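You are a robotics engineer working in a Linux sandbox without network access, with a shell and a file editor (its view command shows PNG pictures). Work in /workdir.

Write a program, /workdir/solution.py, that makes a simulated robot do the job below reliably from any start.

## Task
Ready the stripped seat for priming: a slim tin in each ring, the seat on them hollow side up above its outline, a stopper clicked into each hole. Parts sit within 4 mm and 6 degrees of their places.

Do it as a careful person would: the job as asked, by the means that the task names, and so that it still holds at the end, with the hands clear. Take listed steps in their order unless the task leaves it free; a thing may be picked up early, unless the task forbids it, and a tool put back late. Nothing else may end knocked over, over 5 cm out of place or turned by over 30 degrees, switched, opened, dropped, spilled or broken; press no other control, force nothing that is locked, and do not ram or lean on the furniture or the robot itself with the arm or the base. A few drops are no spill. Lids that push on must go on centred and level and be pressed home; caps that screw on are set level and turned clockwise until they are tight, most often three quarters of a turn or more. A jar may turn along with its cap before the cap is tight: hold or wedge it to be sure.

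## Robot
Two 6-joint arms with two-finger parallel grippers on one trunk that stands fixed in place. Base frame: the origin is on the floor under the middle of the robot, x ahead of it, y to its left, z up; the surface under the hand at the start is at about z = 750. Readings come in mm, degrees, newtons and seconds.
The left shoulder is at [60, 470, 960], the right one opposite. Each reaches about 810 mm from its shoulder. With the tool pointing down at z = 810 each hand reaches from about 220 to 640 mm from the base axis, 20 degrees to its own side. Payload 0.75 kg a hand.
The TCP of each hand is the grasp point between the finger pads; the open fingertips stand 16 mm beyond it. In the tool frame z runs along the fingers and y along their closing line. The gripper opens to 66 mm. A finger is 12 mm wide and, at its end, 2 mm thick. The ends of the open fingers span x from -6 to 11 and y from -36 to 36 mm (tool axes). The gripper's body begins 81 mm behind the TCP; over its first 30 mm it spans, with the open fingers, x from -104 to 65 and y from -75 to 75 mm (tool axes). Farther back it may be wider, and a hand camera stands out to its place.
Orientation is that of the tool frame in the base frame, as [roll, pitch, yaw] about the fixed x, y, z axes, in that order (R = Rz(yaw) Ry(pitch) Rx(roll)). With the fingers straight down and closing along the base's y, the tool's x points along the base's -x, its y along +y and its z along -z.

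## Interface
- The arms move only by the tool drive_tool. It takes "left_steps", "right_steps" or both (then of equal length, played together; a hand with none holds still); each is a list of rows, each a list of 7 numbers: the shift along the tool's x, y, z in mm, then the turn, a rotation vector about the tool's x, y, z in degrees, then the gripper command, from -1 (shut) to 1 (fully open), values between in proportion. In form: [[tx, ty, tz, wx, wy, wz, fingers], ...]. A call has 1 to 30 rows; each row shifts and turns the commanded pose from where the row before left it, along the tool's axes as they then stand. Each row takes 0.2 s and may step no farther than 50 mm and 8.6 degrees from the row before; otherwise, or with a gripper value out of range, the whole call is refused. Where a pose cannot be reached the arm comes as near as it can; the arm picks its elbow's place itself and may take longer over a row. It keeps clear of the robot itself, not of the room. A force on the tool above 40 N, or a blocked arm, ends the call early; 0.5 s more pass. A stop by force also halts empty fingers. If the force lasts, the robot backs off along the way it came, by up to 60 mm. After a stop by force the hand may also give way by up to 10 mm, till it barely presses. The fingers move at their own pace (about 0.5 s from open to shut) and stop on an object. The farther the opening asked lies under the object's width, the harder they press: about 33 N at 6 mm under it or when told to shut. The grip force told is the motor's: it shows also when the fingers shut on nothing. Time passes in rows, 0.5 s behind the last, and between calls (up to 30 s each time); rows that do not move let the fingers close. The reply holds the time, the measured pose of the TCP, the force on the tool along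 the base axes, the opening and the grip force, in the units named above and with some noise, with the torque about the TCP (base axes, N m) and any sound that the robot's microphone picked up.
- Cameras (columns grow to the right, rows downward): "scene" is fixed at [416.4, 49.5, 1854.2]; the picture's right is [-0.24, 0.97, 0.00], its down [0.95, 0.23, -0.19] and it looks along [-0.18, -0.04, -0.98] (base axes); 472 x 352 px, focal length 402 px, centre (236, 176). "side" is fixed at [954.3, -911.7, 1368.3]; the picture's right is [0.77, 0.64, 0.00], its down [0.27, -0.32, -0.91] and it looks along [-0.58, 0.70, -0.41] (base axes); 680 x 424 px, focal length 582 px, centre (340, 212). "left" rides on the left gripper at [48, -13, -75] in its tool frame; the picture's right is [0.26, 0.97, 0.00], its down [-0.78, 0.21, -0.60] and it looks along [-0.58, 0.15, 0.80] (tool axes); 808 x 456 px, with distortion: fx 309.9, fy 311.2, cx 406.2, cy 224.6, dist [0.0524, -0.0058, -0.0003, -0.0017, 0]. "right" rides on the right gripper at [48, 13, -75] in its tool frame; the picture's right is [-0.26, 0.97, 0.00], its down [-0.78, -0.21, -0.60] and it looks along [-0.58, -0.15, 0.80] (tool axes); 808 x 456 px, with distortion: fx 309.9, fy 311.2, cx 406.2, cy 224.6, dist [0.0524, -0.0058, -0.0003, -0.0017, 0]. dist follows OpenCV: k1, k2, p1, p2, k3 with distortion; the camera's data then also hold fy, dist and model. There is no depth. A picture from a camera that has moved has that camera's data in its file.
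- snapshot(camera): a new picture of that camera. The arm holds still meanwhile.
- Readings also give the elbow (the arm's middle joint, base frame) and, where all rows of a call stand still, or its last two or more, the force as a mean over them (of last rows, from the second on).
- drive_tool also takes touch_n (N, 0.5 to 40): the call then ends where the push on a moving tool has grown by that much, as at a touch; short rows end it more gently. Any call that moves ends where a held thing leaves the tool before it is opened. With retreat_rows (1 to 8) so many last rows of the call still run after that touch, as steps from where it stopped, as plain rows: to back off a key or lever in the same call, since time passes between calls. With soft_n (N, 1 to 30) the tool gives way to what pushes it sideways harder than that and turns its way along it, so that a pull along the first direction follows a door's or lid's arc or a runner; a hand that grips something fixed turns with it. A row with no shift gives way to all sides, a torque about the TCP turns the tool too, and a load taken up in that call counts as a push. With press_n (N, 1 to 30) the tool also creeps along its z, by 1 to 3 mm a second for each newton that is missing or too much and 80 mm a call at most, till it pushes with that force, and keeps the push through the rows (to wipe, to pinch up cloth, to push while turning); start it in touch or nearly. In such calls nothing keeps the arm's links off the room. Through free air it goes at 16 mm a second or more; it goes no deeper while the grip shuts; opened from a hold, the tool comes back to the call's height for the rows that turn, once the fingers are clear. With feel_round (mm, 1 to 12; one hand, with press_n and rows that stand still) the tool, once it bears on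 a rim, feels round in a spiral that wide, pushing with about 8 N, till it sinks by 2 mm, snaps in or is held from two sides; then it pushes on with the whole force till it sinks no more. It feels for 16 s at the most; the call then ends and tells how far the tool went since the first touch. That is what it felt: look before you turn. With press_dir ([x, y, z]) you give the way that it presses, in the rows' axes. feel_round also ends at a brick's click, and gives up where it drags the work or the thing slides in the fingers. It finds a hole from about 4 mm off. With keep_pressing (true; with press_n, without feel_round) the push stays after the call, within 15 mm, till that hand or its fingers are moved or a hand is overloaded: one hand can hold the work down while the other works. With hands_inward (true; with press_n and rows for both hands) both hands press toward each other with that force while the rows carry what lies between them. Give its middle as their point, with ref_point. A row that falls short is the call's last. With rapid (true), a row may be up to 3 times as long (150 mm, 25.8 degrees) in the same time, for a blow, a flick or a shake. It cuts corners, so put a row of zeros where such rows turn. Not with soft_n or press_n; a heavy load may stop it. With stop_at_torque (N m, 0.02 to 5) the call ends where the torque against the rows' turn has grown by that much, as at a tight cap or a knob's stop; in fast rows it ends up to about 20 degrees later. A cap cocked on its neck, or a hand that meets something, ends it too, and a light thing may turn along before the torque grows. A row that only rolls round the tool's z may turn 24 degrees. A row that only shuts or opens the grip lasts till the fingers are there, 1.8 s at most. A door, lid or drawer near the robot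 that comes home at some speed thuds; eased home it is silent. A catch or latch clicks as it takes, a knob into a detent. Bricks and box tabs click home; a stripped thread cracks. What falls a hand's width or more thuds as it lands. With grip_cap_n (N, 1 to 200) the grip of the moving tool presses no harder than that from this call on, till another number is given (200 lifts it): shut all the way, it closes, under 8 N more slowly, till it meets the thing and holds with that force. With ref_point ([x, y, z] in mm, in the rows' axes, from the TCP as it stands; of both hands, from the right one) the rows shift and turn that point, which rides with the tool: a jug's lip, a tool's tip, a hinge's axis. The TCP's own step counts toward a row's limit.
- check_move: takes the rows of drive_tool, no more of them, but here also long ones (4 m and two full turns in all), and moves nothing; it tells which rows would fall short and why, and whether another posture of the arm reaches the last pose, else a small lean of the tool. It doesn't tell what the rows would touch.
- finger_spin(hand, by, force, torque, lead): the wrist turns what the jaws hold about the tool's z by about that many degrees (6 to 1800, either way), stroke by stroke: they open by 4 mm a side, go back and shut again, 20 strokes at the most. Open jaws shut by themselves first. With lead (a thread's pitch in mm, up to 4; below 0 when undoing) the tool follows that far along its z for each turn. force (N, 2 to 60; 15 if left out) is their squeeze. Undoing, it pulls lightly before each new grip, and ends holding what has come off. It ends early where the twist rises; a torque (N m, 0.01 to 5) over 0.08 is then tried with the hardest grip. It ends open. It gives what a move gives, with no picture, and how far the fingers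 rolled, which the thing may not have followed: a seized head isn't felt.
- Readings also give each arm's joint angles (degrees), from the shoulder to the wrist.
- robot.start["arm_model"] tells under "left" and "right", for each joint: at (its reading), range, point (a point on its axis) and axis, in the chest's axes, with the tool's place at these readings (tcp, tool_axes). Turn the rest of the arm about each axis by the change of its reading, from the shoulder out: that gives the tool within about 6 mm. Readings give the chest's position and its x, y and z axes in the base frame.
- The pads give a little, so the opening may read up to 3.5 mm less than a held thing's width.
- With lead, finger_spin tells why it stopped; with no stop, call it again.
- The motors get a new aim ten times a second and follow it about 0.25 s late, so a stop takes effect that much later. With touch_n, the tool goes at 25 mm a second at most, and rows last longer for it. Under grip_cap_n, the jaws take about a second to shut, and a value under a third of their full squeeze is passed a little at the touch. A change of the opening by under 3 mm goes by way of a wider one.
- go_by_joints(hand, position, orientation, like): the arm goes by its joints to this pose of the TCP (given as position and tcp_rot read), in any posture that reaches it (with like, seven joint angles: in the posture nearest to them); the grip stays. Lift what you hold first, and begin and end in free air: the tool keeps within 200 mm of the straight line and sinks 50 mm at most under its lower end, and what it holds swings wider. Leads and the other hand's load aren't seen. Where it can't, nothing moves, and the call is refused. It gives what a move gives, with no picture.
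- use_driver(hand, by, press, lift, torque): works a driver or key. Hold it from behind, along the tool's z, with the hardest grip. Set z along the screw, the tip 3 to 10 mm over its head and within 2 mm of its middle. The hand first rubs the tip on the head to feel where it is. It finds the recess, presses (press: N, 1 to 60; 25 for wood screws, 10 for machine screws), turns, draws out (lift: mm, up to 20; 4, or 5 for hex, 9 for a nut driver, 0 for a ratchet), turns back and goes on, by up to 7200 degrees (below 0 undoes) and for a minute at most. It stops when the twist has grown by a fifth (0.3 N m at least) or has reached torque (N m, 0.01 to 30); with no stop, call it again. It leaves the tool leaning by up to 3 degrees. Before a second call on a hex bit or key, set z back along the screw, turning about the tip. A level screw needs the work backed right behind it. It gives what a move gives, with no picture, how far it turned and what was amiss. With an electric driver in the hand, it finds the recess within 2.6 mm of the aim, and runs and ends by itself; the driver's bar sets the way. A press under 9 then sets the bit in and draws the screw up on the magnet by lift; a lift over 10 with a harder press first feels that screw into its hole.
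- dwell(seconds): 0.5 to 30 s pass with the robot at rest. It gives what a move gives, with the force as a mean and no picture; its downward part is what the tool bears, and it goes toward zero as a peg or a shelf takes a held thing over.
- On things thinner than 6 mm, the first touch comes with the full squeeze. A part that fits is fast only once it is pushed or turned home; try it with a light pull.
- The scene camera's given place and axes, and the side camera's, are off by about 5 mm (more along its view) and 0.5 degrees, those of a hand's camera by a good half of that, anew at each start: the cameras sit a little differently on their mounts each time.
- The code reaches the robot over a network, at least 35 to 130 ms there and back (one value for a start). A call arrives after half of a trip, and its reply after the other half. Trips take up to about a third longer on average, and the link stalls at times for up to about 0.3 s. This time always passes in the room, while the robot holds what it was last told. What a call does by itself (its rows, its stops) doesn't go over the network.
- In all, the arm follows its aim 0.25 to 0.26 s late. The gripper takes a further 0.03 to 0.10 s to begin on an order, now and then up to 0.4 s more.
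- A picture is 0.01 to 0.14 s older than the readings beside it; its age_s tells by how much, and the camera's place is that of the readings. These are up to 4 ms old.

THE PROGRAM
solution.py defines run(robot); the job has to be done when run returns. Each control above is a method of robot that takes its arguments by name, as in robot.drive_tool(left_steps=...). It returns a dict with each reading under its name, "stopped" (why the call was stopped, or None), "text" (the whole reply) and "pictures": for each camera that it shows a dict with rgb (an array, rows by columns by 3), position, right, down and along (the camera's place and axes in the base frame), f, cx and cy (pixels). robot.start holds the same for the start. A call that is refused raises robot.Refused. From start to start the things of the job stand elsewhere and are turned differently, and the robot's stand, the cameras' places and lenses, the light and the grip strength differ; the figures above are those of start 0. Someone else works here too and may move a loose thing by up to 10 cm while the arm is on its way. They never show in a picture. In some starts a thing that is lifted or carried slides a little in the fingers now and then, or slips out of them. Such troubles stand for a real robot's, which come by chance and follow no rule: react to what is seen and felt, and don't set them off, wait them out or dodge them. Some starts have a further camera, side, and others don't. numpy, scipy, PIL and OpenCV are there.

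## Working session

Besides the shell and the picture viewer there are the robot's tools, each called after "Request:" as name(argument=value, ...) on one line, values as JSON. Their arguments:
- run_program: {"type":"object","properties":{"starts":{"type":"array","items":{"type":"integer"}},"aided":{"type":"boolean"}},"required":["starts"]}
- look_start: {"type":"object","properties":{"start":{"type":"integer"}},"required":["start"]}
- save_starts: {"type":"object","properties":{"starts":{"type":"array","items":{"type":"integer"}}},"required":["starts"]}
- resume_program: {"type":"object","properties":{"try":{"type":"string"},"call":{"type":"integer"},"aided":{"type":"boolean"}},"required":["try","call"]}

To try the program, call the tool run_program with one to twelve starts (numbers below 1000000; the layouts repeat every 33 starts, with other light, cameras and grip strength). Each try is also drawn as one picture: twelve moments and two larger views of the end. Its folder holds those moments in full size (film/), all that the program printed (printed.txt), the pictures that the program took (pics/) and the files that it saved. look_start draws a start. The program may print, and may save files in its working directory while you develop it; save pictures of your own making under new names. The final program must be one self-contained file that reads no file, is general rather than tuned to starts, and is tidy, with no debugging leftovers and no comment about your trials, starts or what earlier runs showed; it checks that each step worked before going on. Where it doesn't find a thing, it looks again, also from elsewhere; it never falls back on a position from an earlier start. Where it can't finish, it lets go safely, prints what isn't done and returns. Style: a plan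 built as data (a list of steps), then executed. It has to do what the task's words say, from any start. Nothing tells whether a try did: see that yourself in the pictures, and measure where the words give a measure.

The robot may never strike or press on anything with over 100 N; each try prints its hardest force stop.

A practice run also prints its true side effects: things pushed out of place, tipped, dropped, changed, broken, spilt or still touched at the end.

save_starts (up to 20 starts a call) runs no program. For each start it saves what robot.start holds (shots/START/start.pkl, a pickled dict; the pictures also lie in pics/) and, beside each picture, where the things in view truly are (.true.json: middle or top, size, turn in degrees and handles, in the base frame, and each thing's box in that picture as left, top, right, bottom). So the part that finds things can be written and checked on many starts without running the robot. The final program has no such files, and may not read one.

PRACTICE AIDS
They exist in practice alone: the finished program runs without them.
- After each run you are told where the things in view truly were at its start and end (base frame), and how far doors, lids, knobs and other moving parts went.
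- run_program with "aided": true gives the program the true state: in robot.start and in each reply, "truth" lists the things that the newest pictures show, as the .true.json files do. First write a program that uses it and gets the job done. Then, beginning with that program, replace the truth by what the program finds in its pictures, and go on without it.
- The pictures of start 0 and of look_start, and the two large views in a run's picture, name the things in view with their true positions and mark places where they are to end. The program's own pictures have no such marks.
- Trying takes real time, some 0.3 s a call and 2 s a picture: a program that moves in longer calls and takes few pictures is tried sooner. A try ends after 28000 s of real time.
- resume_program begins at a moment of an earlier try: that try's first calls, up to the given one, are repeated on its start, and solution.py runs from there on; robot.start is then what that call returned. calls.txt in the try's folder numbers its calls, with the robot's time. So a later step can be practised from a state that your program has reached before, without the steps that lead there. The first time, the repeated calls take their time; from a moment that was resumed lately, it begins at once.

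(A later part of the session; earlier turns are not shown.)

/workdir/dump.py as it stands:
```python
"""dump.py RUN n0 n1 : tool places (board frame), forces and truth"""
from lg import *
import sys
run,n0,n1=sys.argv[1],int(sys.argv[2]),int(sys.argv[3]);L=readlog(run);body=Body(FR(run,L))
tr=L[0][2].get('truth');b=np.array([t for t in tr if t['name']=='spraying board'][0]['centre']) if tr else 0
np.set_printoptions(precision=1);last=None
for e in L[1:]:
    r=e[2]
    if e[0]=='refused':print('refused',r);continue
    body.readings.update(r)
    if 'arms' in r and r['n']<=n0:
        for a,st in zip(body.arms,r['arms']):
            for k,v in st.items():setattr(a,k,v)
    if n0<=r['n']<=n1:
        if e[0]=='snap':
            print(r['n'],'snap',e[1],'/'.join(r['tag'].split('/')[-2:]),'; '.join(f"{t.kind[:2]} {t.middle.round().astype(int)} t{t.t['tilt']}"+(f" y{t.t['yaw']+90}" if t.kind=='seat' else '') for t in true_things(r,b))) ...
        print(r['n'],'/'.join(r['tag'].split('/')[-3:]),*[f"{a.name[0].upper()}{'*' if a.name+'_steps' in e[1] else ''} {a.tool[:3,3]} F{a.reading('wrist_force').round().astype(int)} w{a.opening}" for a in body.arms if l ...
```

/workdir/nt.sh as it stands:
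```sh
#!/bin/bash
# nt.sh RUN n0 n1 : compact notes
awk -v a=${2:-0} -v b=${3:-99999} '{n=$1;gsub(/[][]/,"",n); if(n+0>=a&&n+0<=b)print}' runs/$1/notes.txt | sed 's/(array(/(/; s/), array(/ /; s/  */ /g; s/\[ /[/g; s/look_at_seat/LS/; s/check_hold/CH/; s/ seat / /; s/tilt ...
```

```bash
cd /workdir && ./nt.sh 018_start24 | grep -v "^\[[0-9]*\] LS\|CH " | cut -c1-150 | sed -n 1,75p
```

```text
[0] == the board is found clock 0.00
[18] == the parts are found clock 31.60
[26] [0.8 257.7 8. ] yaw -0.1 | err [0.8 0.7 0. ] yaw 0.0
[26] tin [56.3 -231.6 46.4] tilt 1 | err [-1.7 0.4 0.4] tilt 0
[26] tin [2.8 -511.5 35.9] tilt 1 | err [-1.2 1.5 -1.1] tilt 0
[26] st [79.3 -316. 13.2] tilt 1 | err [-0.7 1. 0.2] tilt 0
[26] st [1.1 -415.4 14.3] | err [-0.9 1.6 1.3] tilt 0
[26] st [-90.8 -284.6 10.8] tilt 1 | err [0.2 0.4 -2.2] tilt 0
[26] == a tin stands in each ring clock 43.50
[28] inspect right tin [57.1 -232.4 45.3] tilt 1 | err [-0.9 -0.4 -0.7] tilt 0
[59] inspect right tin [-0.3 -28.1 45.3] tilt 1 | err [-0.3 -0.1 -0.7] tilt 0
[59] == a tin stands in each ring clock 95.00
[61] inspect right tin [3.4 -511.7 36.1] tilt 1 | err [-0.6 1.3 -0.9] tilt 0
[93] inspect right tin [-0.1 -163. 45.5] tilt 1 | err [-0.1 -0. -0.5] tilt 0
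[93] == the lies within reach of both hands clock 130.40
[108] == the lies within reach of both hands clock 164.60
[111] == the lies on the tins clock 167.90
[117] measure_seat [-49.5 96. 7.8] yaw -23.7 | err [-0.5 0. -0.2] yaw -24.0
[142] lifted left [-2.9 -0.7 -5.1 0.6 -1.8 0.2] 0.55 2.90
[143] lifted right [0.4 -0.5 5.2 2.1 -1.8 0.2] 0.36 3.20
[144] lift_the_seat/carry STOP stopped in row 7 (right hand): the held thing left the tool; the commanded pose is now the measured one HEARD None
[144] PRINT Not yet so that the lies on the tins: the seat was stopped or lost on its way.
[147] let_go/lower_seat STOP stopped in row 25 (left hand): the force on the tool changed by as much as was asked; the commanded pose now lies on the 
[150] == the parts are found clock 244.00
[162] inspect right tin [-0.3 -163.1 45.7] tilt 1 | err [-0.3 -0.1 -0.3] tilt 0
[162] [-59.5 97.7 8. ] yaw -26.1 | err [0.5 -0.3 0. ] yaw -26.0
[162] tin [-0.3 -163.1 45.7] tilt 1 | err [-0.3 -0.1 -0.3] tilt 0
[162] tin [-6.6 -27.4 56.1] tilt 3 | err [-6.6 0.6 10.1] tilt 0
[162] st [79.6 -316.3 12.9] tilt 1 | err [-0.4 0.7 -0.1] tilt 0
[162] st [-90.8 -284.6 10.9] tilt 1 | err [0.2 0.4 -2.1] tilt 0
[162] st [1.2 -415.5 13.9] | err [-0.8 1.5 0.9] tilt 0
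[162] == a tin stands in each ring clock 282.00
[166] inspect left tin [-0.4 -27.2 46.2] tilt 1 | err [-0.4 0.8 0.2] tilt 0
[215] inspect left tin [0.2 -27.5 46.1] tilt 1 | err [-0.8 1.5 0.1] tilt 0
[215] == the lies within reach of both hands clock 341.90
[217] == the lies on the tins clock 344.30
[223] measure_seat [-60. 97.7 7.8] yaw -26.0 | err [-1. 0.7 -0.2] yaw -26.0
[251] lifted left [-0.6 1. -8.1 3. 0.9 0.8] 0.47 3.20
[252] lifted right [2.4 3.4 12.1 4.7 -1.2 1.5] 0.41 5.20
[273] measure_seat [0.2 -79.9 99.8] yaw -1.1 | err [-0.8 0.1 -0.2] yaw -1.0
[273] == the lies above its outline clock 443.70
[279] measure_seat [0.2 -79.9 99.8] yaw -1.1 | err [-0.8 0.1 -0.2] yaw -1.0
[321] measure_seat [1. -84.3 99.8] yaw -0.7 | err [-0. 0.7 -0.2] yaw 0.0
[321] == a st is clicked into the far rear hole clock 523.10
[324] inspect right st [78.6 -317.2 14.1] tilt 1 | err [-1.4 -0.2 1.1] tilt 0
[337] PRINT Not yet so that a st is clicked into the far rear hole: the fingers do not get round the st.
[337] == the parts are found clock 548.80
[349] [3.8 -83.7 100. ] yaw -0.5 | err [0.8 1.3 0. ] yaw 0.0
[349] tin [-0.3 -163.1 45.7] tilt 1 | err [-3.3 -0.1 -0.3] tilt 0
[349] tin [0.2 -27.5 46.1] tilt 1 | err [-1.8 0.5 0.1] tilt 0
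[349] st [82.2 -315.5 13.2] tilt 1 | err [-0.8 1.5 0.2] tilt 0
[349] st [3.2 -415.1 15. ] | err [-1.8 1.9 2. ] tilt 0
[349] st [-88.2 -284.6 11.1] tilt 1 | err [0.8 0.4 -1.9] tilt 0
[349] == the lies above its outline clock 572.70
[355] measure_seat [1.2 -84.4 99.7] yaw -0.6 | err [-1.8 0.6 -0.3] yaw 0.0
[355] == a st is clicked into the far rear hole clock 612.40
[358] inspect right st [4.6 -416.4 13.8] | err [-0.4 0.6 0.8] tilt 0
[371] PRINT Not yet so that a st is clicked into the far rear hole: the fingers do not get round the st.
[371] == the parts are found clock 638.20
[383] [3.6 -83.6 100. ] yaw -0.6 | err [0.6 1.4 0. ] yaw 0.0
[383] tin [-0.3 -163.1 45.7] tilt 1 | err [-3.3 -0.1 -0.3] tilt 0
[383] tin [0.2 -27.5 46.1] tilt 1 | err [-1.8 0.5 0.1] tilt 0
[383] st [82.2 -315.5 13.1] tilt 1 | err [-0.8 1.5 0.1] tilt 0
[383] st [3.2 -415. 15.2] | err [-1.8 2. 2.2] tilt 0
[383] st [-88.1 -284.6 10.9] tilt 1 | err [0.9 0.4 -2.1] tilt 0
[383] == the lies above its outline clock 660.70
[389] measure_seat [1.2 -84.1 99.8] yaw -0.6 | err [-1.8 0.9 -0.2] yaw 0.0
[389] == a st is clicked into the far rear hole clock 694.20
[392] inspect right st [3.8 -416.5 14.1] | err [-1.2 0.5 1.1] tilt 0
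[405] PRINT Not yet so that a st is clicked into the far rear hole: the fingers do not get round the st.
[405] == the parts are found clock 721.00
[417] [3.7 -83.6 100. ] yaw -0.5 | err [0.7 1.4 0. ] yaw 0.0
[417] tin [-0.3 -163.1 45.7] tilt 1 | err [-3.3 -0.1 -0.3] tilt 0
[417] tin [0.2 -27.5 46.1] tilt 1 | err [-1.8 0.5 0.1] tilt 0
[417] st [82.1 -315.5 13.1] tilt 1 | err [-0.9 1.5 0.1] tilt 0
```

```bash
cd /workdir && for r in 2 22 21 8 15; do echo "--- $r"; grep -B3 "PRINT Not" runs/018_start$r/notes.txt | cut -c1-170; done; cat src/b_pictures.py | sed -n 1,400p
```

```text
--- 2
[298]   force 5 [ 1.9 -1.  -1.7] snap
[304] look_at_seat right seat [  0.  -87.4 100. ] tilt 0 yaw 0.0 | err [-1.  -0.4 -0. ] tilt 0 yaw 0.0 (array([23, 99]), array([62., 47.]))
[304] == a stopper is clicked into the nose hole clock 510.80
[304] PRINT Not yet so that a stopper is clicked into the nose hole: no hand can bring a stopper to its hole.
--- 22
[87] inspect right stopper [ -88.2 -439.2   -3.8] tilt 91  | err [ 0.8  0.8 -1.8] tilt 92
[87] == no stopper is in the way clock 124.40
[89] inspect right stopper [ -88.3 -439.4   -3.3] tilt 91  | err [ 0.7  0.6 -1.3] tilt 92
[100] PRINT Not yet so that no stopper is in the way: the fingers do not get round the stopper.
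--- 21
[194] measure_seat seat [  1.1 -83.7  99.8] tilt 0 yaw -0.9 | err [ 0.1  0.3 -0.2] tilt 0 yaw -1.0
[194] == a stopper is clicked into the far rear hole clock 303.60
[197] inspect right stopper [  66.6 -445.1    3.9] tilt 0  | err [ 0.6  0.9 -0.1] tilt 0
[200] PRINT Not yet so that a stopper is clicked into the far rear hole: the stopper is not where it was.
--- 8
[119] inspect left tin [ -0.6 -25.2  45.7] tilt 1  | err [-0.6  0.8 -0.3] tilt 0
[119] == a tin stands in each ring clock 160.40
[122] inspect right tin [ -22.5 -504.7   36.2] tilt 1  | err [-0.5  0.3 -0.8] tilt 0
[138] PRINT Not yet so that a tin stands in each ring: the tin is not in the hand.
--- 15
[430]   force 5 [ 0.1 -1.4 -5.6] 
[431]   force 10 [-0.6 -1.4 -5.8] 
[432]   force 16 [-0.9 -1.9 -6. ] 
[434] PRINT Not yet so that a stopper is clicked into the nose hole: the stopper does not snap in.

# ---------------------------------------------------------------- pictures and edge fitting

# Channels that depend little on the light, from the logarithms or the relative changes of red, green and blue.
CHANNELS = {"light": lambda c: c.mean(-1), "warm": lambda c: c[..., 0] - c[..., 2], "red": lambda c: c[..., 0] - c[..., 1],
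            "green": lambda c: c @ np.float32([-0.7, 1, -0.3]),
            "orange": lambda c: np.minimum(c[..., 0] - c[..., 1], 0.42 * (c[..., 0] - c[..., 2]))}


class Picture:
    """One picture with its lens, its place (T) and a mask of what is hidden."""

    def __init__(self, data):
        self.f = np.array([data["f"], data.get("fy", data["f"])], float)
        self.centre = np.array([data["cx"], data["cy"]], float) - 0.5
        self.dist = np.array(data.get("dist", np.zeros(5)), float)
        u, _, vt = np.linalg.svd(np.array([data["right"], data["down"], data["along"]], float).T)
        self.T = pose(data["position"], u @ vt)
        self.rgb = np.asarray(data["rgb"])[..., :3]
        self.height, self.width = self.rgb.shape[:2]
        self.soft = cv2.GaussianBlur(self.rgb.astype(np.float32), (0, 0), 0.7) + 8
        self.around = cv2.GaussianBlur(self.soft, (0, 0), 4)
        self.hidden = np.zeros((self.height, self.width), np.uint8)

    def pixels(self, q):
        """Pixels of points given in the camera's own axes."""
        z = np.maximum(q[..., 2], 1e-3)
        x, y = q[..., 0] / z, q[..., 1] / z
        k1, k2, p1, p2, _ = self.dist
        r = np.minimum(x * x + y * y, 4.0)
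        x, y = np.clip(x, -20, 20), np.clip(y, -20, 20)
        grow = 1 + k1 * r + k2 * r * r
        return np.stack([x * grow + 2 * p1 * x * y + p2 * (r + 2 * x * x),
                         y * grow + p1 * (r + 2 * y * y) + 2 * p2 * x * y], -1) * self.f + self.centre

    def project(self, points):
        return self.pixels(apply(inv(self.T), points))

    def ray(self, uv):
        lens = np.array([[self.f[0], 0, self.centre[0]], [0, self.f[1], self.centre[1]], [0, 0, 1]])
        q = cv2.undistortPoints(np.array([[uv]], float), lens, self.dist)[0, 0]
        return unit(self.T[:3, :3] @ np.r_[q, 1.0])

    def on_level(self, uv, z):
        ray = self.ray(uv)
        return self.T[:3, 3] + ray * (z - self.T[2, 3]) / min(ray[2], -1e-3)

    def sample(self, image, uv):
        flat, shape = np.asarray(uv, np.float32).reshape(-1, 2), np.shape(uv)[:-1] + image.shape[2:]
        if len(flat) == 0:
            return np.zeros(shape, image.dtype)
        grid = np.resize(flat, (-(-len(flat) // 1024), 1024, 2))
        got = cv2.remap(image, grid, None, cv2.INTER_LINEAR, borderMode=cv2.BORDER_REPLICATE)
        return got.ravel()[:np.prod(shape, dtype=int)].reshape(shape)

    def channel(self, name, uv):
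        return CHANNELS[name](np.log(self.sample(self.soft, uv)))

    def shows(self, q, hidden=None):
        """Which points, in the camera's axes, are in the picture and not hidden."""
        uv = self.pixels(q)
        inside = (q[..., 2] > 10) & (uv > 3).all(-1) & (uv < [self.width - 4, self.height - 4]).all(-1)
        return inside & (self.sample(self.hidden if hidden is None else hidden, uv) == 0)

    def level_grid(self, low, high, z, cell):
        """A grid of points at the height z, their pixels, and which of them show."""
        xs, ys = np.meshgrid(*(np.arange(a, b, cell) for a, b in zip(low, high)), indexing="ij")
        grid = np.dstack([xs, ys, z + 0 * xs])
        return grid, self.project(grid), self.shows(apply(inv(self.T), grid))

    def silhouette(self, bodies, margin=0, T=None):
        """Mask of the convex hulls of point sets, whose frame is T as seen from the camera."""
        T = inv(self.T) if T is None else T
        mask = np.zeros_like(self.hidden)
        for points in bodies:
            q = apply(T, points)
            if (q[:, 2] > 5).sum() < 3:
                continue
            q[:, 2] = np.maximum(q[:, 2], 5)
            hull = cv2.convexHull(np.clip(self.pixels(q), -4000, 4000).astype(np.float32))
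            hull = np.rint(hull).astype(np.int32)
            cv2.fillConvexPoly(mask, hull, 255)
            if margin:
                cv2.polylines(mask, [hull], True, 255, 2 * margin)
        return mask


# How each kind of edge shows: its channel, its form, and the contrast that counts as seen.
# A step rises toward the sample's "across" direction; a band is lower than both its sides.
KINDS = {"line": ("light", "band", 0.06), "steel": ("warm", "band", 0.15), "brighter": ("light", "step", 0.15),
         "warmer": ("warm", "step", 0.08), "orange": ("orange", "step", 0.06), "greener": ("green", "step", 0.03),
         "any": (None, "change", 0.07)}
GAINS = (("light", 0.4), ("warm", 0.7), ("red", 1.3))


class Edges:
    """Samples on a thing's edges: place, direction along and across, kind and width."""

    def __init__(self, points, tangents, across, kind, width=0.0):
        self.points = np.asarray(points, float)
        count = len(self.points)
        self.tangents = unit(np.broadcast_to(tangents, (count, 3)))
        self.across = unit(np.broadcast_to(across, (count, 3)))
        self.kind = np.broadcast_to(kind, count)
        self.width = np.broadcast_to(width, count)

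    def __getitem__(self, keep):
        return Edges(self.points[keep], self.tangents[keep], self.across[keep], self.kind[keep], self.width[keep])

    def __add__(self, other):
        return Edges(*(np.concatenate([getattr(self, name), getattr(other, name)])
                       for name in ("points", "tangents", "across", "kind", "width")))


def circle(centre, radius, count, kind, width=0.0, outward=1):
    a = np.linspace(0, 2 * np.pi, count, endpoint=False)
    out = np.column_stack([np.cos(a), np.sin(a), 0 * a])
    return Edges(np.asarray(centre) + radius * out, np.cross(Z, out), outward * out, kind, width)


def segment(a, b, count, across, kind):
    return Edges(np.linspace(a, b, count), np.subtract(b, a), across, kind)


class Scan:
    """The contrast of a model's edges, scanned across each of them in one picture."""

    def __init__(self, picture, edges, seen_as, hidden, reach, step):
        q = apply(seen_as, edges.points)
        keep = picture.shows(q, hidden)
        edges, q, R = edges[keep], q[keep], seen_as[:3, :3]
        self.picture, self.points, self.kind = picture, edges.points, edges.kind
        self.uv = picture.pixels(q)
        tangent = unit(picture.pixels(q + 0.1 * edges.tangents @ R.T) - self.uv)
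        normal = tangent[:, ::-1] * [-1, 1]
        scale = 10 * ((picture.pixels(q + 0.1 * edges.across @ R.T) - self.uv) * normal).sum(1)
        self.normal = normal * np.where(scale < 0, -1, 1)[:, None]
        self.offsets = np.arange(-reach, reach + 1e-6, step)
        self.contrast = np.zeros((len(q), len(self.offsets)), np.float32)
        for kind in set(edges.kind):
            some = edges.kind == kind
            self.contrast[some] = self.profile(some, np.maximum(edges.width * abs(scale) / 2, 1.0)[some], *KINDS[kind])
        path = self.uv[:, None] + self.normal[:, None] * self.offsets[:, None]
        self.contrast[picture.sample(picture.hidden if hidden is None else hidden, path) > 0] = 0

    def profile(self, some, half, channel, form, least):
        def rise(at):
            path = uv + normal * (self.offsets + at[:, None])[..., None]
            return (picture.sample(picture.soft, path + normal) - picture.sample(picture.soft, path - normal)) / level

        # The light's level is held fixed over stretches of the scan, or edges would shift toward their dark side.
        picture, uv, normal = self.picture, self.uv[some][:, None], self.normal[some][:, None]
        level = picture.sample(picture.around, uv + normal * 12 * np.rint(self.offsets / 12)[:, None])
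        if form == "band":
            into, out = -CHANNELS[channel](rise(-half)), CHANNELS[channel](rise(half))
            return np.minimum(into + out, 6 * np.minimum(into, out)) / least
        change = rise(0 * half)
        if form == "step":
            return CHANNELS[channel](change) / least
        return np.sqrt(sum((gain * CHANNELS[name](change)) ** 2 for name, gain in GAINS)) / least

    def moves(self, seen_as):
        """How far each sample lies along its scan line when the thing is seen so."""
        return ((self.picture.pixels(apply(seen_as, self.points)) - self.uv) * self.normal).sum(1)

    def tops(self):
        """The contrast where it peaks, and nought elsewhere."""
        c = np.pad(self.contrast, ((0, 0), (1, 1)), constant_values=np.inf)
        return self.contrast * ((self.contrast >= c[:, :-2]) & (self.contrast > c[:, 2:]))

    def peaks(self):
        """For each sample the offset of its best edge, nearer ones preferred, and whether there is one."""
        c, t, tops = self.contrast, self.offsets, self.tops()[:, 1:-1]
        i = np.argmax((tops > 1) * np.clip(tops, 0, 9) ** 0.5 / (1 + (1.5 * t[1:-1] / t[-1]) ** 2), 1) + 1
        rows = np.arange(len(c))
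        before, at, after = c[rows, i - 1], c[rows, i], c[rows, i + 1]
        fine = np.clip(0.5 * (before - after) / np.minimum(before - 2 * at + after, -1e-6), -1, 1)
        return t[i] + fine * (t[1] - t[0]), (tops > 1).any(1)


class Fit:
    """Fits unknowns x, with mean 0 and covariance prior, so that models lie on their edges.

    Each term is (picture, model, seen_as, hidden): seen_as(x) is the model's pose in the camera's
    axes, model(eye) gives the edges that show from a point in the model's frame, and hidden is
    a mask of what is covered, or None for the picture's own.
    """

    def __init__(self, terms, prior, noise=0.7):
        self.terms, self.prior, self.noise = terms, prior, noise
        self.x, self.cov = np.zeros(len(prior)), prior
        self.found, self.share = np.zeros(len(terms), int), np.zeros(len(terms))
        scans = self.scan(1, 1)
        if sum(len(s.points) for s in scans) < 6:
            return
        slope = self.slopes(scans)
        reach = min(3 * np.percentile(np.sqrt(((slope @ prior) * slope).sum(1)), 80), 70)
        scale = 1.0
        while reach > 7:
            self.search(np.ceil(reach), 1.0, scale)
            reach, scale = reach / 3, scale / 2.5
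        self.search(7, 0.25, max(scale, 0.3))
        for reach in (2.5, 2, 2):
            self.refine(reach)

    def scan(self, reach, step):
        views = [seen_as(self.x) for _, _, seen_as, _ in self.terms]
        return [Scan(picture, model(inv(view)[:3, 3]), view, hidden, reach, step)
                for (picture, model, _, hidden), view in zip(self.terms, views)]

    def moves(self, scans, x):
        return np.concatenate([s.moves(term[2](x)) for s, term in zip(scans, self.terms)])

    def slopes(self, scans):
        steps = 0.01 * np.sqrt(np.diag(self.prior))
        return np.column_stack([self.moves(scans, self.x + d) / h for d, h in zip(np.diag(steps), steps)])

    def search(self, reach, step, scale):
        """Random search, narrowing down, for the unknowns that put most samples on edges."""
        scans = self.scan(reach, step)
        tops = np.clip(np.vstack([s.tops() for s in scans]) / 2.5, 0, 1)
        if len(tops) < 6:
            return
        root = np.linalg.cholesky(self.prior)
        slope, here = self.slopes(scans) @ root, np.linalg.solve(root, self.x)
        shape = np.linalg.cholesky(np.linalg.inv(np.eye(len(here)) + slope.T @ slope / len(slope) * (10 * scale / reach) ** 2))
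        rng, size = np.random.default_rng(0), tops.shape[1]
        tries = np.vstack([0 * here, scale * rng.normal(size=(3000, len(here)))])
        for round_ in range(8):
            width = max(reach / 4 * 0.7 ** round_, 0.5 + step / 2) / step
            merit = np.minimum(tops @ np.exp(-(np.subtract.outer(range(size), range(size)) / width) ** 2 / 2), 1.2)
            merit = np.pad(merit - merit.mean(1, keepdims=True), ((0, 0), (1, 1)))
            at = np.clip(np.rint((tries @ slope.T + reach) / step + 1).astype(int), 0, size + 1)
            score = merit[np.arange(len(merit)), at].sum(1) - 0.4 * ((tries + here) ** 2).sum(1)
            best = tries[np.argsort(-score)[:40]]
            jitter = rng.normal(size=(1000, len(here))) @ shape.T * scale * 0.8 ** round_
            tries = np.vstack([best, np.repeat(best, 25, 0) + jitter])
        self.x = self.x + root @ best[0]

    def refine(self, reach):
        scans = self.scan(reach, 0.5)
        if sum(len(s.points) for s in scans) < 6:
            return
        wanted, seen = (np.concatenate(part) for part in zip(*(s.peaks() for s in scans)))
        slope, stiff, d = self.slopes(scans), np.linalg.inv(self.prior), 0 * self.x
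        for _ in range(5):
            weight = seen / (1 + ((wanted - slope @ d) / (reach / 4)) ** 2) / self.noise ** 2
            self.cov = np.linalg.inv(slope.T @ (slope * weight[:, None]) + stiff)
            d = self.cov @ (slope.T @ (weight * wanted) - stiff @ self.x)
        self.x = self.x + d
        good = np.split(seen & (abs(wanted - slope @ d) < 1.0), np.cumsum([len(s.points) for s in scans])[:-1])
        self.found = np.array([g.sum() for g in good])
        self.share = np.array([g.sum() / max(len(g), 1) for g in good])
```

```bash
cd /workdir && grep "commanded pose now" runs/018_start24/notes.txt | cut -c100-400; python dump.py 018_start22 60 112 r | cut -c1-190
```

```text
h as was asked; the commanded pose now lies on the row's line, as far along as the tool got HEARD None
60 snap right take/look se [-28 306   8] t0 y185.0; ti [  13 -404   46] t0; ti [ -68 -233   46] t0; st [  76 -320   13] t0; st [  -1 -173    7] t92; st [-24 -74   7] t92
61 move/take/slide R* [-33.1 -88.6  48.9] F[-6 -6  4] w28.0  
62 snap right take/look se [-28 306   8] t0 y185.0; ti [  13 -404   46] t0; ti [ -68 -233   46] t0; st [  76 -320   13] t0; st [  -1 -173    7] t92; st [-24 -74   7] t92
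63 move/take/slide R* [-31.3 -87.4  41.6] F[-8 -7  1] w28.0  
64 move/take/settle R* [-31.3 -86.1  38.1] F[-7 -7  2] w28.0  
65 move/take/settle R* [-33.7 -88.3  34. ] F[ 8  9 -4] w28.0  
66 move/take/settle R* [-33.2 -87.5  35. ] F[-2 -1 -4] w28.0  
67 move/take/slide R* [-26.6 -79.5  19.9] F[-8 -9  2] w28.0  
68 move/take/settle R* [-26.6 -77.6  18.5] F[-7 -8  2] w28.0  
69 take/open_to/open_to R* [-27.3 -76.9  18. ] F[-1 -3  2] w11.7  
70 move/take/slide R* [-25.7 -78.6  56.9] F[ 1  0 -4] w11.7  
71 snap right move/take se [-28 306   8] t0 y185.0; ti [  13 -404   46] t0; ti [ -68 -233   46] t0; st [  76 -320   13] t0; st [  -1 -173    7] t92; st [-23 -75  46] t92
72 put/travel/go R* [ -97.8 -434.2   50.7] F[-4 -2  3] w11.7  
73 snap right put/look se [-28 306   8] t0 y185.0; ti [  13 -404   46] t0; ti [ -68 -233   46] t0; st [  76 -320   13] t0; st [  -1 -173    7] t92; st [ -95 -436   40] t89
74 move/put/slide R* [ -95.8 -435.8   18.5] F[1 1 3] w11.7  
75 snap right put/look se [-28 306   8] t0 y185.0; ti [  13 -404   46] t0; ti [ -68 -233   46] t0; st [  76 -320   13] t0; st [  -1 -173    7] t92; st [ -93 -439    8] t91
76 move/put/slide R* [ -92.2 -436.1   18.6] F[-4 -1  2] w11.7  
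77 move/put/settle R* [ -94.7 -438.2   14.1] F[1 1 3] w11.7  
78 move/put/settle R* [ -94.9 -438.5   12.8] F[-5 -3  3] w11.7  
79 move/put/settle R* [ -94.3 -437.1   13.4] F[-5 -3  2] w11.7  
80 move/put/settle R* [ -93.4 -437.7   13.4] F[2 1 2] w11.7  
81 move/put/slide R* [ -92.5 -437.1    7.2] F[-7 -2  6] w11.7  
82 put/release/relax R* [ -92.2 -437.     7.3] F[-1 -3 -1] w11.7  
83 release/open_to/open_to R* [ -92.1 -438.     7.5] F[-1 -1  0] w27.2  
84 move/put/release R* [-108.5 -423.8   52.2] F[ 5  3 -4] w27.7  
85 view/travel/go R* [ -78.  -449.4   84.3] F[-7 -2  0] w27.7  
86 view/open_to/open_to R* [ -77.3 -448.9   84.6] F[-7 -2  1] w66.0  
87 snap right inspect/look se [-28 308   8] t0 y185.0; ti [  14 -403   46] t0; ti [ -67 -232   46] t0; st [  78 -318   13] t0; st [   0 -172    7] t92; st [ -89 -440   -2] t92
88 view/travel/go R* [ -73.8 -449.2   84. ] F[-6 -2  1] w66.0  
89 snap right inspect/look se [-28 308   8] t0 y185.0; ti [  14 -403   46] t0; ti [ -67 -232   46] t0; st [  78 -318   13] t0; st [   0 -172    7] t92; st [ -89 -440   -2] t92
90 take/open_to/open_to R* [ -71.5 -449.2   84.5] F[-3 -2  2] w27.9  
91 take/travel/go R* [-121.2 -414.7   38.1] F[2 1 2] w27.9  
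92 snap right take/look se [-28 308   8] t0 y185.0; ti [  14 -403   46] t0; ti [ -67 -232   46] t0; st [  78 -318   13] t0; st [   0 -172    7] t92; st [ -89 -440   -2] t92
93 move/take/slide R* [-115.  -419.3   27.6] F[-4 -4  2] w27.9  
94 snap right take/look se [-28 308   8] t0 y185.0; ti [  14 -403   46] t0; ti [ -67 -232   46] t0; st [  78 -318   13] t0; st [   0 -172    7] t92; st [ -89 -440   -2] t92
95 move/take/slide R* [-111.3 -422.8   21.3] F[-4 -3  3] w27.9  
96 move/take/settle R* [-111.1 -424.3   19.5] F[2 0 3] w27.9  
97 move/take/slide R* [ -98.3 -428.9    7.6] F[-15  -2  19] w26.7  
98 move/take/settle R* [ -97.4 -428.8    7.7] F[-17  -2  24] w26.6  
99 move/take/settle R* [ -97.2 -428.8    7.7] F[-17  -2  24] w26.7  
100 move/take/settle R* [ -95.9 -429.6    7.6] F[-9  5 26] w27.8  
101 overview/park/go R* [-215.  -714.1  281.4] F[ 0  0 -5] w27.8  
102 snap scene find_the_parts/overview se [-27 309   8] t0 y185.0; ti [  19 -402   46] t0; ti [ -63 -231   46] t0; st [  82 -317   13] t0; st [   4 -171    7] t92; st [ -90 -442   -2] t92
103 view/travel/go R* [ -52.1 -545.   252.5] F[-8  1 -2] w27.8  
104 view/open_to/open_to R* [ -51.3 -544.6  253. ] F[-7  0 -3] w66.0  
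105 snap right find_the_parts/look se [-27 309   8] t0 y185.0; ti [  19 -402   46] t0; ti [ -63 -231   46] t0; st [  82 -317   13] t0; st [   4 -171    7] t92; st [ -90 -442   -2] t92
106 view/travel/go R* [ -26.8 -368.6  258.5] F[-8 -2 -5] w66.0  
107 snap right find_the_parts/look se [-27 309   8] t0 y185.0; ti [  19 -402   46] t0; ti [ -63 -231   46] t0; st [  82 -317   13] t0; st [   4 -171    7] t92; st [ -90 -442   -2] t92
108 view/travel/go R* [ -17.  -206.8  240.3] F[-8 -6 -2] w66.0  
109 snap right find_the_parts/look se [-27 309   8] t0 y185.0; ti [  19 -402   46] t0; ti [ -63 -231   46] t0; st [  82 -317   13] t0; st [   4 -171    7] t92; st [ -90 -442   -2] t92
110 view/travel/go R* [ -73.7 -452.1   85.4] F[2 1 3] w66.0  
111 snap right inspect/look se [-27 309   8] t0 y185.0; ti [  19 -402   46] t0; ti [ -63 -231   46] t0; st [  82 -317   13] t0; st [   4 -171    7] t92; st [ -90 -442   -2] t92
112 take/open_to/open_to R* [ -74.  -451.2   84.1] F[1 0 3] w27.9  
```

```bash
cd /workdir && ./nt.sh 018_start2 300 345 | cut -c1-150; ./nt.sh 018_start22 20 150 | cut -c1-150
```

```text
[304] LS right [0. -87.4 100. ] yaw 0.0 | err [-1. -0.4 -0. ] yaw 0.0 ([23, 99] [62., 47.]))
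[304] == a st is clicked into the nose hole clock 510.80
[304] PRINT Not yet so that a st is clicked into the nose hole: no hand can bring a st to its hole.
[306] == the parts are found clock 516.70
[317] [1. -85.5 100. ] yaw 0.1 | err [-0. 1.5 0. ] yaw 0.0
[317] tin [-0.9 -26.1 46.6] | err [-0.9 -0.1 0.6] tilt 0
[317] tin [1.1 -163.1 46.3] | err [0.1 -0.1 0.3] tilt 0
[317] st [58.1 -23.9 108.3] | err [-0.9 1.1 -0.7] tilt 0
[317] st [-54.9 -24.8 106.4] | err [2.1 0.2 -1.6] tilt 0
[317] st [-118.3 -264.3 1.4] tilt 1 | err [1.7 0.7 -2.6] tilt 0
[317] == a st is clicked into the nose hole clock 541.30
[319] inspect right st [-120.6 -265.1 6.5] tilt 1 | err [-0.6 -0.1 2.5] tilt 0
[330] CH right [2.7 0. 12.7] axis [1.5 0.3 -100. ] w 12.00 0.68 st [-120.1 -265.3 45.1] tilt 1 | err [0.9 -0.3 0.1] tilt 1
[332] LS right [1.3 -86.7 99.9] yaw 0.0 | err [0.3 0.3 -0.1] yaw 0.0 ([15, 88] [88., 73.]))
[332] CH right [2.4 0. 13.2] axis [-0.6 0.7 -100. ] w 12.00 0.67 st [0.8 -207.7 148.2] tilt 2 | err [-0.2 0.3 0.2] tilt 2
[335] LS left [1.9 -86.5 99.9] yaw -0.0 | err [0.9 0.5 -0.1] yaw 0.0 ([20, 83] [91., 60.]))
[341] LS right [2.4 -86.7 100. ] yaw -0.1 | err [0.4 1.3 -0. ] yaw 0.0 ([4, 87] [80., 74.]))
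[341] CH right [2.6 0.1 12.8] axis [-0.3 0.9 -100. ] w 12.00 0.68 st [2.8 -207.2 149.6] tilt 1 | err [-0.2 0.8 1.6] tilt 1
[343] LS right [2.2 -87.2 100. ] yaw -0.2 | err [0.2 0.8 -0. ] yaw 0.0 ([13, 53] [93., 63.]))
[343] CH right [2.6 -0. 12.9] axis [0.3 -0.3 -100. ] w 12.00 0.69 st [1.4 -209.2 118.2] tilt 1 | err [-0.6 -0.2 0.2] tilt 0
[26] [-28. 305.1 8. ] yaw -175.2 | err [0. -0.9 0. ] yaw 185.0
[26] tin [12. -402.9 45.3] tilt 1 | err [-1. 1.1 -0.7] tilt 0
[26] tin [-68.1 -233.8 45.5] tilt 1 | err [-0.1 -0.8 -0.5] tilt 0
[26] st [-24. -73.9 6.6] tilt 92 | err [-0. 0.1 -0.4] tilt 92
[26] st [-99.9 -91.1 11.2] tilt 1 | err [1.1 -0.1 -1.8] tilt 0
[26] st [-0.6 -173.4 5.9] tilt 90 | err [0.4 -0.4 -1.1] tilt 92
[26] == no st is in the way clock 47.00
[28] inspect right st [-101. -91.8 13.5] | err [0. -0.8 0.5] tilt 0
[41] CH right [3. 0. 12.7] axis [-20.9 0.6 -97.8] w 12.10 0.66 st [-100.9 -93.7 42.4] tilt 1 | err [1.1 -0.7 -0.6] tilt 1
[43] CH right [3.8 0.3 11.1] axis [-16.7 2. -98.6] w 12.10 0.73 st [70.3 -321. 50.2] tilt 2 | err [-0.7 1. 0.2] tilt 0
[45] CH right [3.7 0.3 11.2] axis [-17.5 2.3 -98.4] w 12.10 0.78 st [74.2 -319.2 21.5] | err [-0.8 0.8 0.5] tilt 3
[55] inspect right st [75.3 -319.7 14.3] | err [-0.7 0.3 1.3] tilt 0
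[55] == no st is in the way clock 86.30
[57] inspect right st [-24.4 -74.3 7.3] tilt 92 | err [-0.4 -0.3 0.3] tilt 92
[71] CH right [1.2 -0.2 13.4] axis [90.2 0.1 -43.1] w 11.70 0.80 st [-22.3 -73.9 44.9] tilt 94 | err [0.7 1.1 -1.1] tilt 92
[73] CH right [2. 0.1 12.1] axis [88.5 -0. -46.6] w 11.70 0.80 st [-94.9 -436. 39. ] tilt 89 | err [0.1 0. -1. ] tilt 89
[75] CH right [2. -0. 12.1] axis [88.3 0.5 -46.9] w 11.70 0.82 st [-92.7 -437.9 6.9] tilt 91 | err [0.3 1.1 -1.1] tilt 91
[87] inspect right st [-88.2 -439.2 -3.8] tilt 91 | err [0.8 0.8 -1.8] tilt 92
[87] == no st is in the way clock 124.40
[89] inspect right st [-88.3 -439.4 -3.3] tilt 91 | err [0.7 0.6 -1.3] tilt 92
[100] PRINT Not yet so that no st is in the way: the fingers do not get round the st.
[100] == the parts are found clock 139.20
[109] [-26.7 306.6 8. ] yaw -174.7 | err [0.3 -2.4 0. ] yaw 185.0
[109] tin [19.2 -401.9 45.4] tilt 1 | err [0.2 0.1 -0.6] tilt 0
[109] tin [-66.8 -234.1 46.5] tilt 1 | err [-3.8 -3.1 0.5] tilt 0
[109] st [82.3 -316. 15.5] tilt 1 | err [0.3 1. 2.5] tilt 0
[109] st [-0.5 -173.4 6.5] tilt 91 | err [-4.5 -2.4 -0.5] tilt 92
[109] st [-89.1 -441.1 -2.2] tilt 90 | err [0.9 0.9 -0.2] tilt 92
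[109] == no st is in the way clock 153.90
[111] inspect right st [-90.1 -441.5 -2.9] tilt 92 | err [-0.1 0.5 -0.9] tilt 92
[125] CH right [5.3 -0. 13.1] axis [-76.5 0.8 -64.4] w 11.80 0.85 st [-89.7 -442.7 37. ] tilt 92 | err [0.3 -0.7 -2. ] tilt 92
[127] CH right [6.8 0.1 13.2] axis [-74.6 0.5 -66.5] w 11.60 0.77 st [82.1 -486.5 25.7] tilt 2 | err [-0.9 0.5 -1.3] tilt 3
[129] CH right [7. 0.2 12.8] axis [-74.1 -0. -67.1] w 11.60 0.80 st [86.3 -484.9 3.1] tilt 2 | err [-1.7 0.1 -0.9] tilt 3
[141] inspect right st [92.8 -487.4 3.6] | err [-0.2 0.6 -0.4] tilt 0
[141] == no st is in the way clock 212.60
[143] inspect right st [4.9 -171.1 6.9] tilt 90 | err [-0.1 -0.1 -0.1] tilt 92
```

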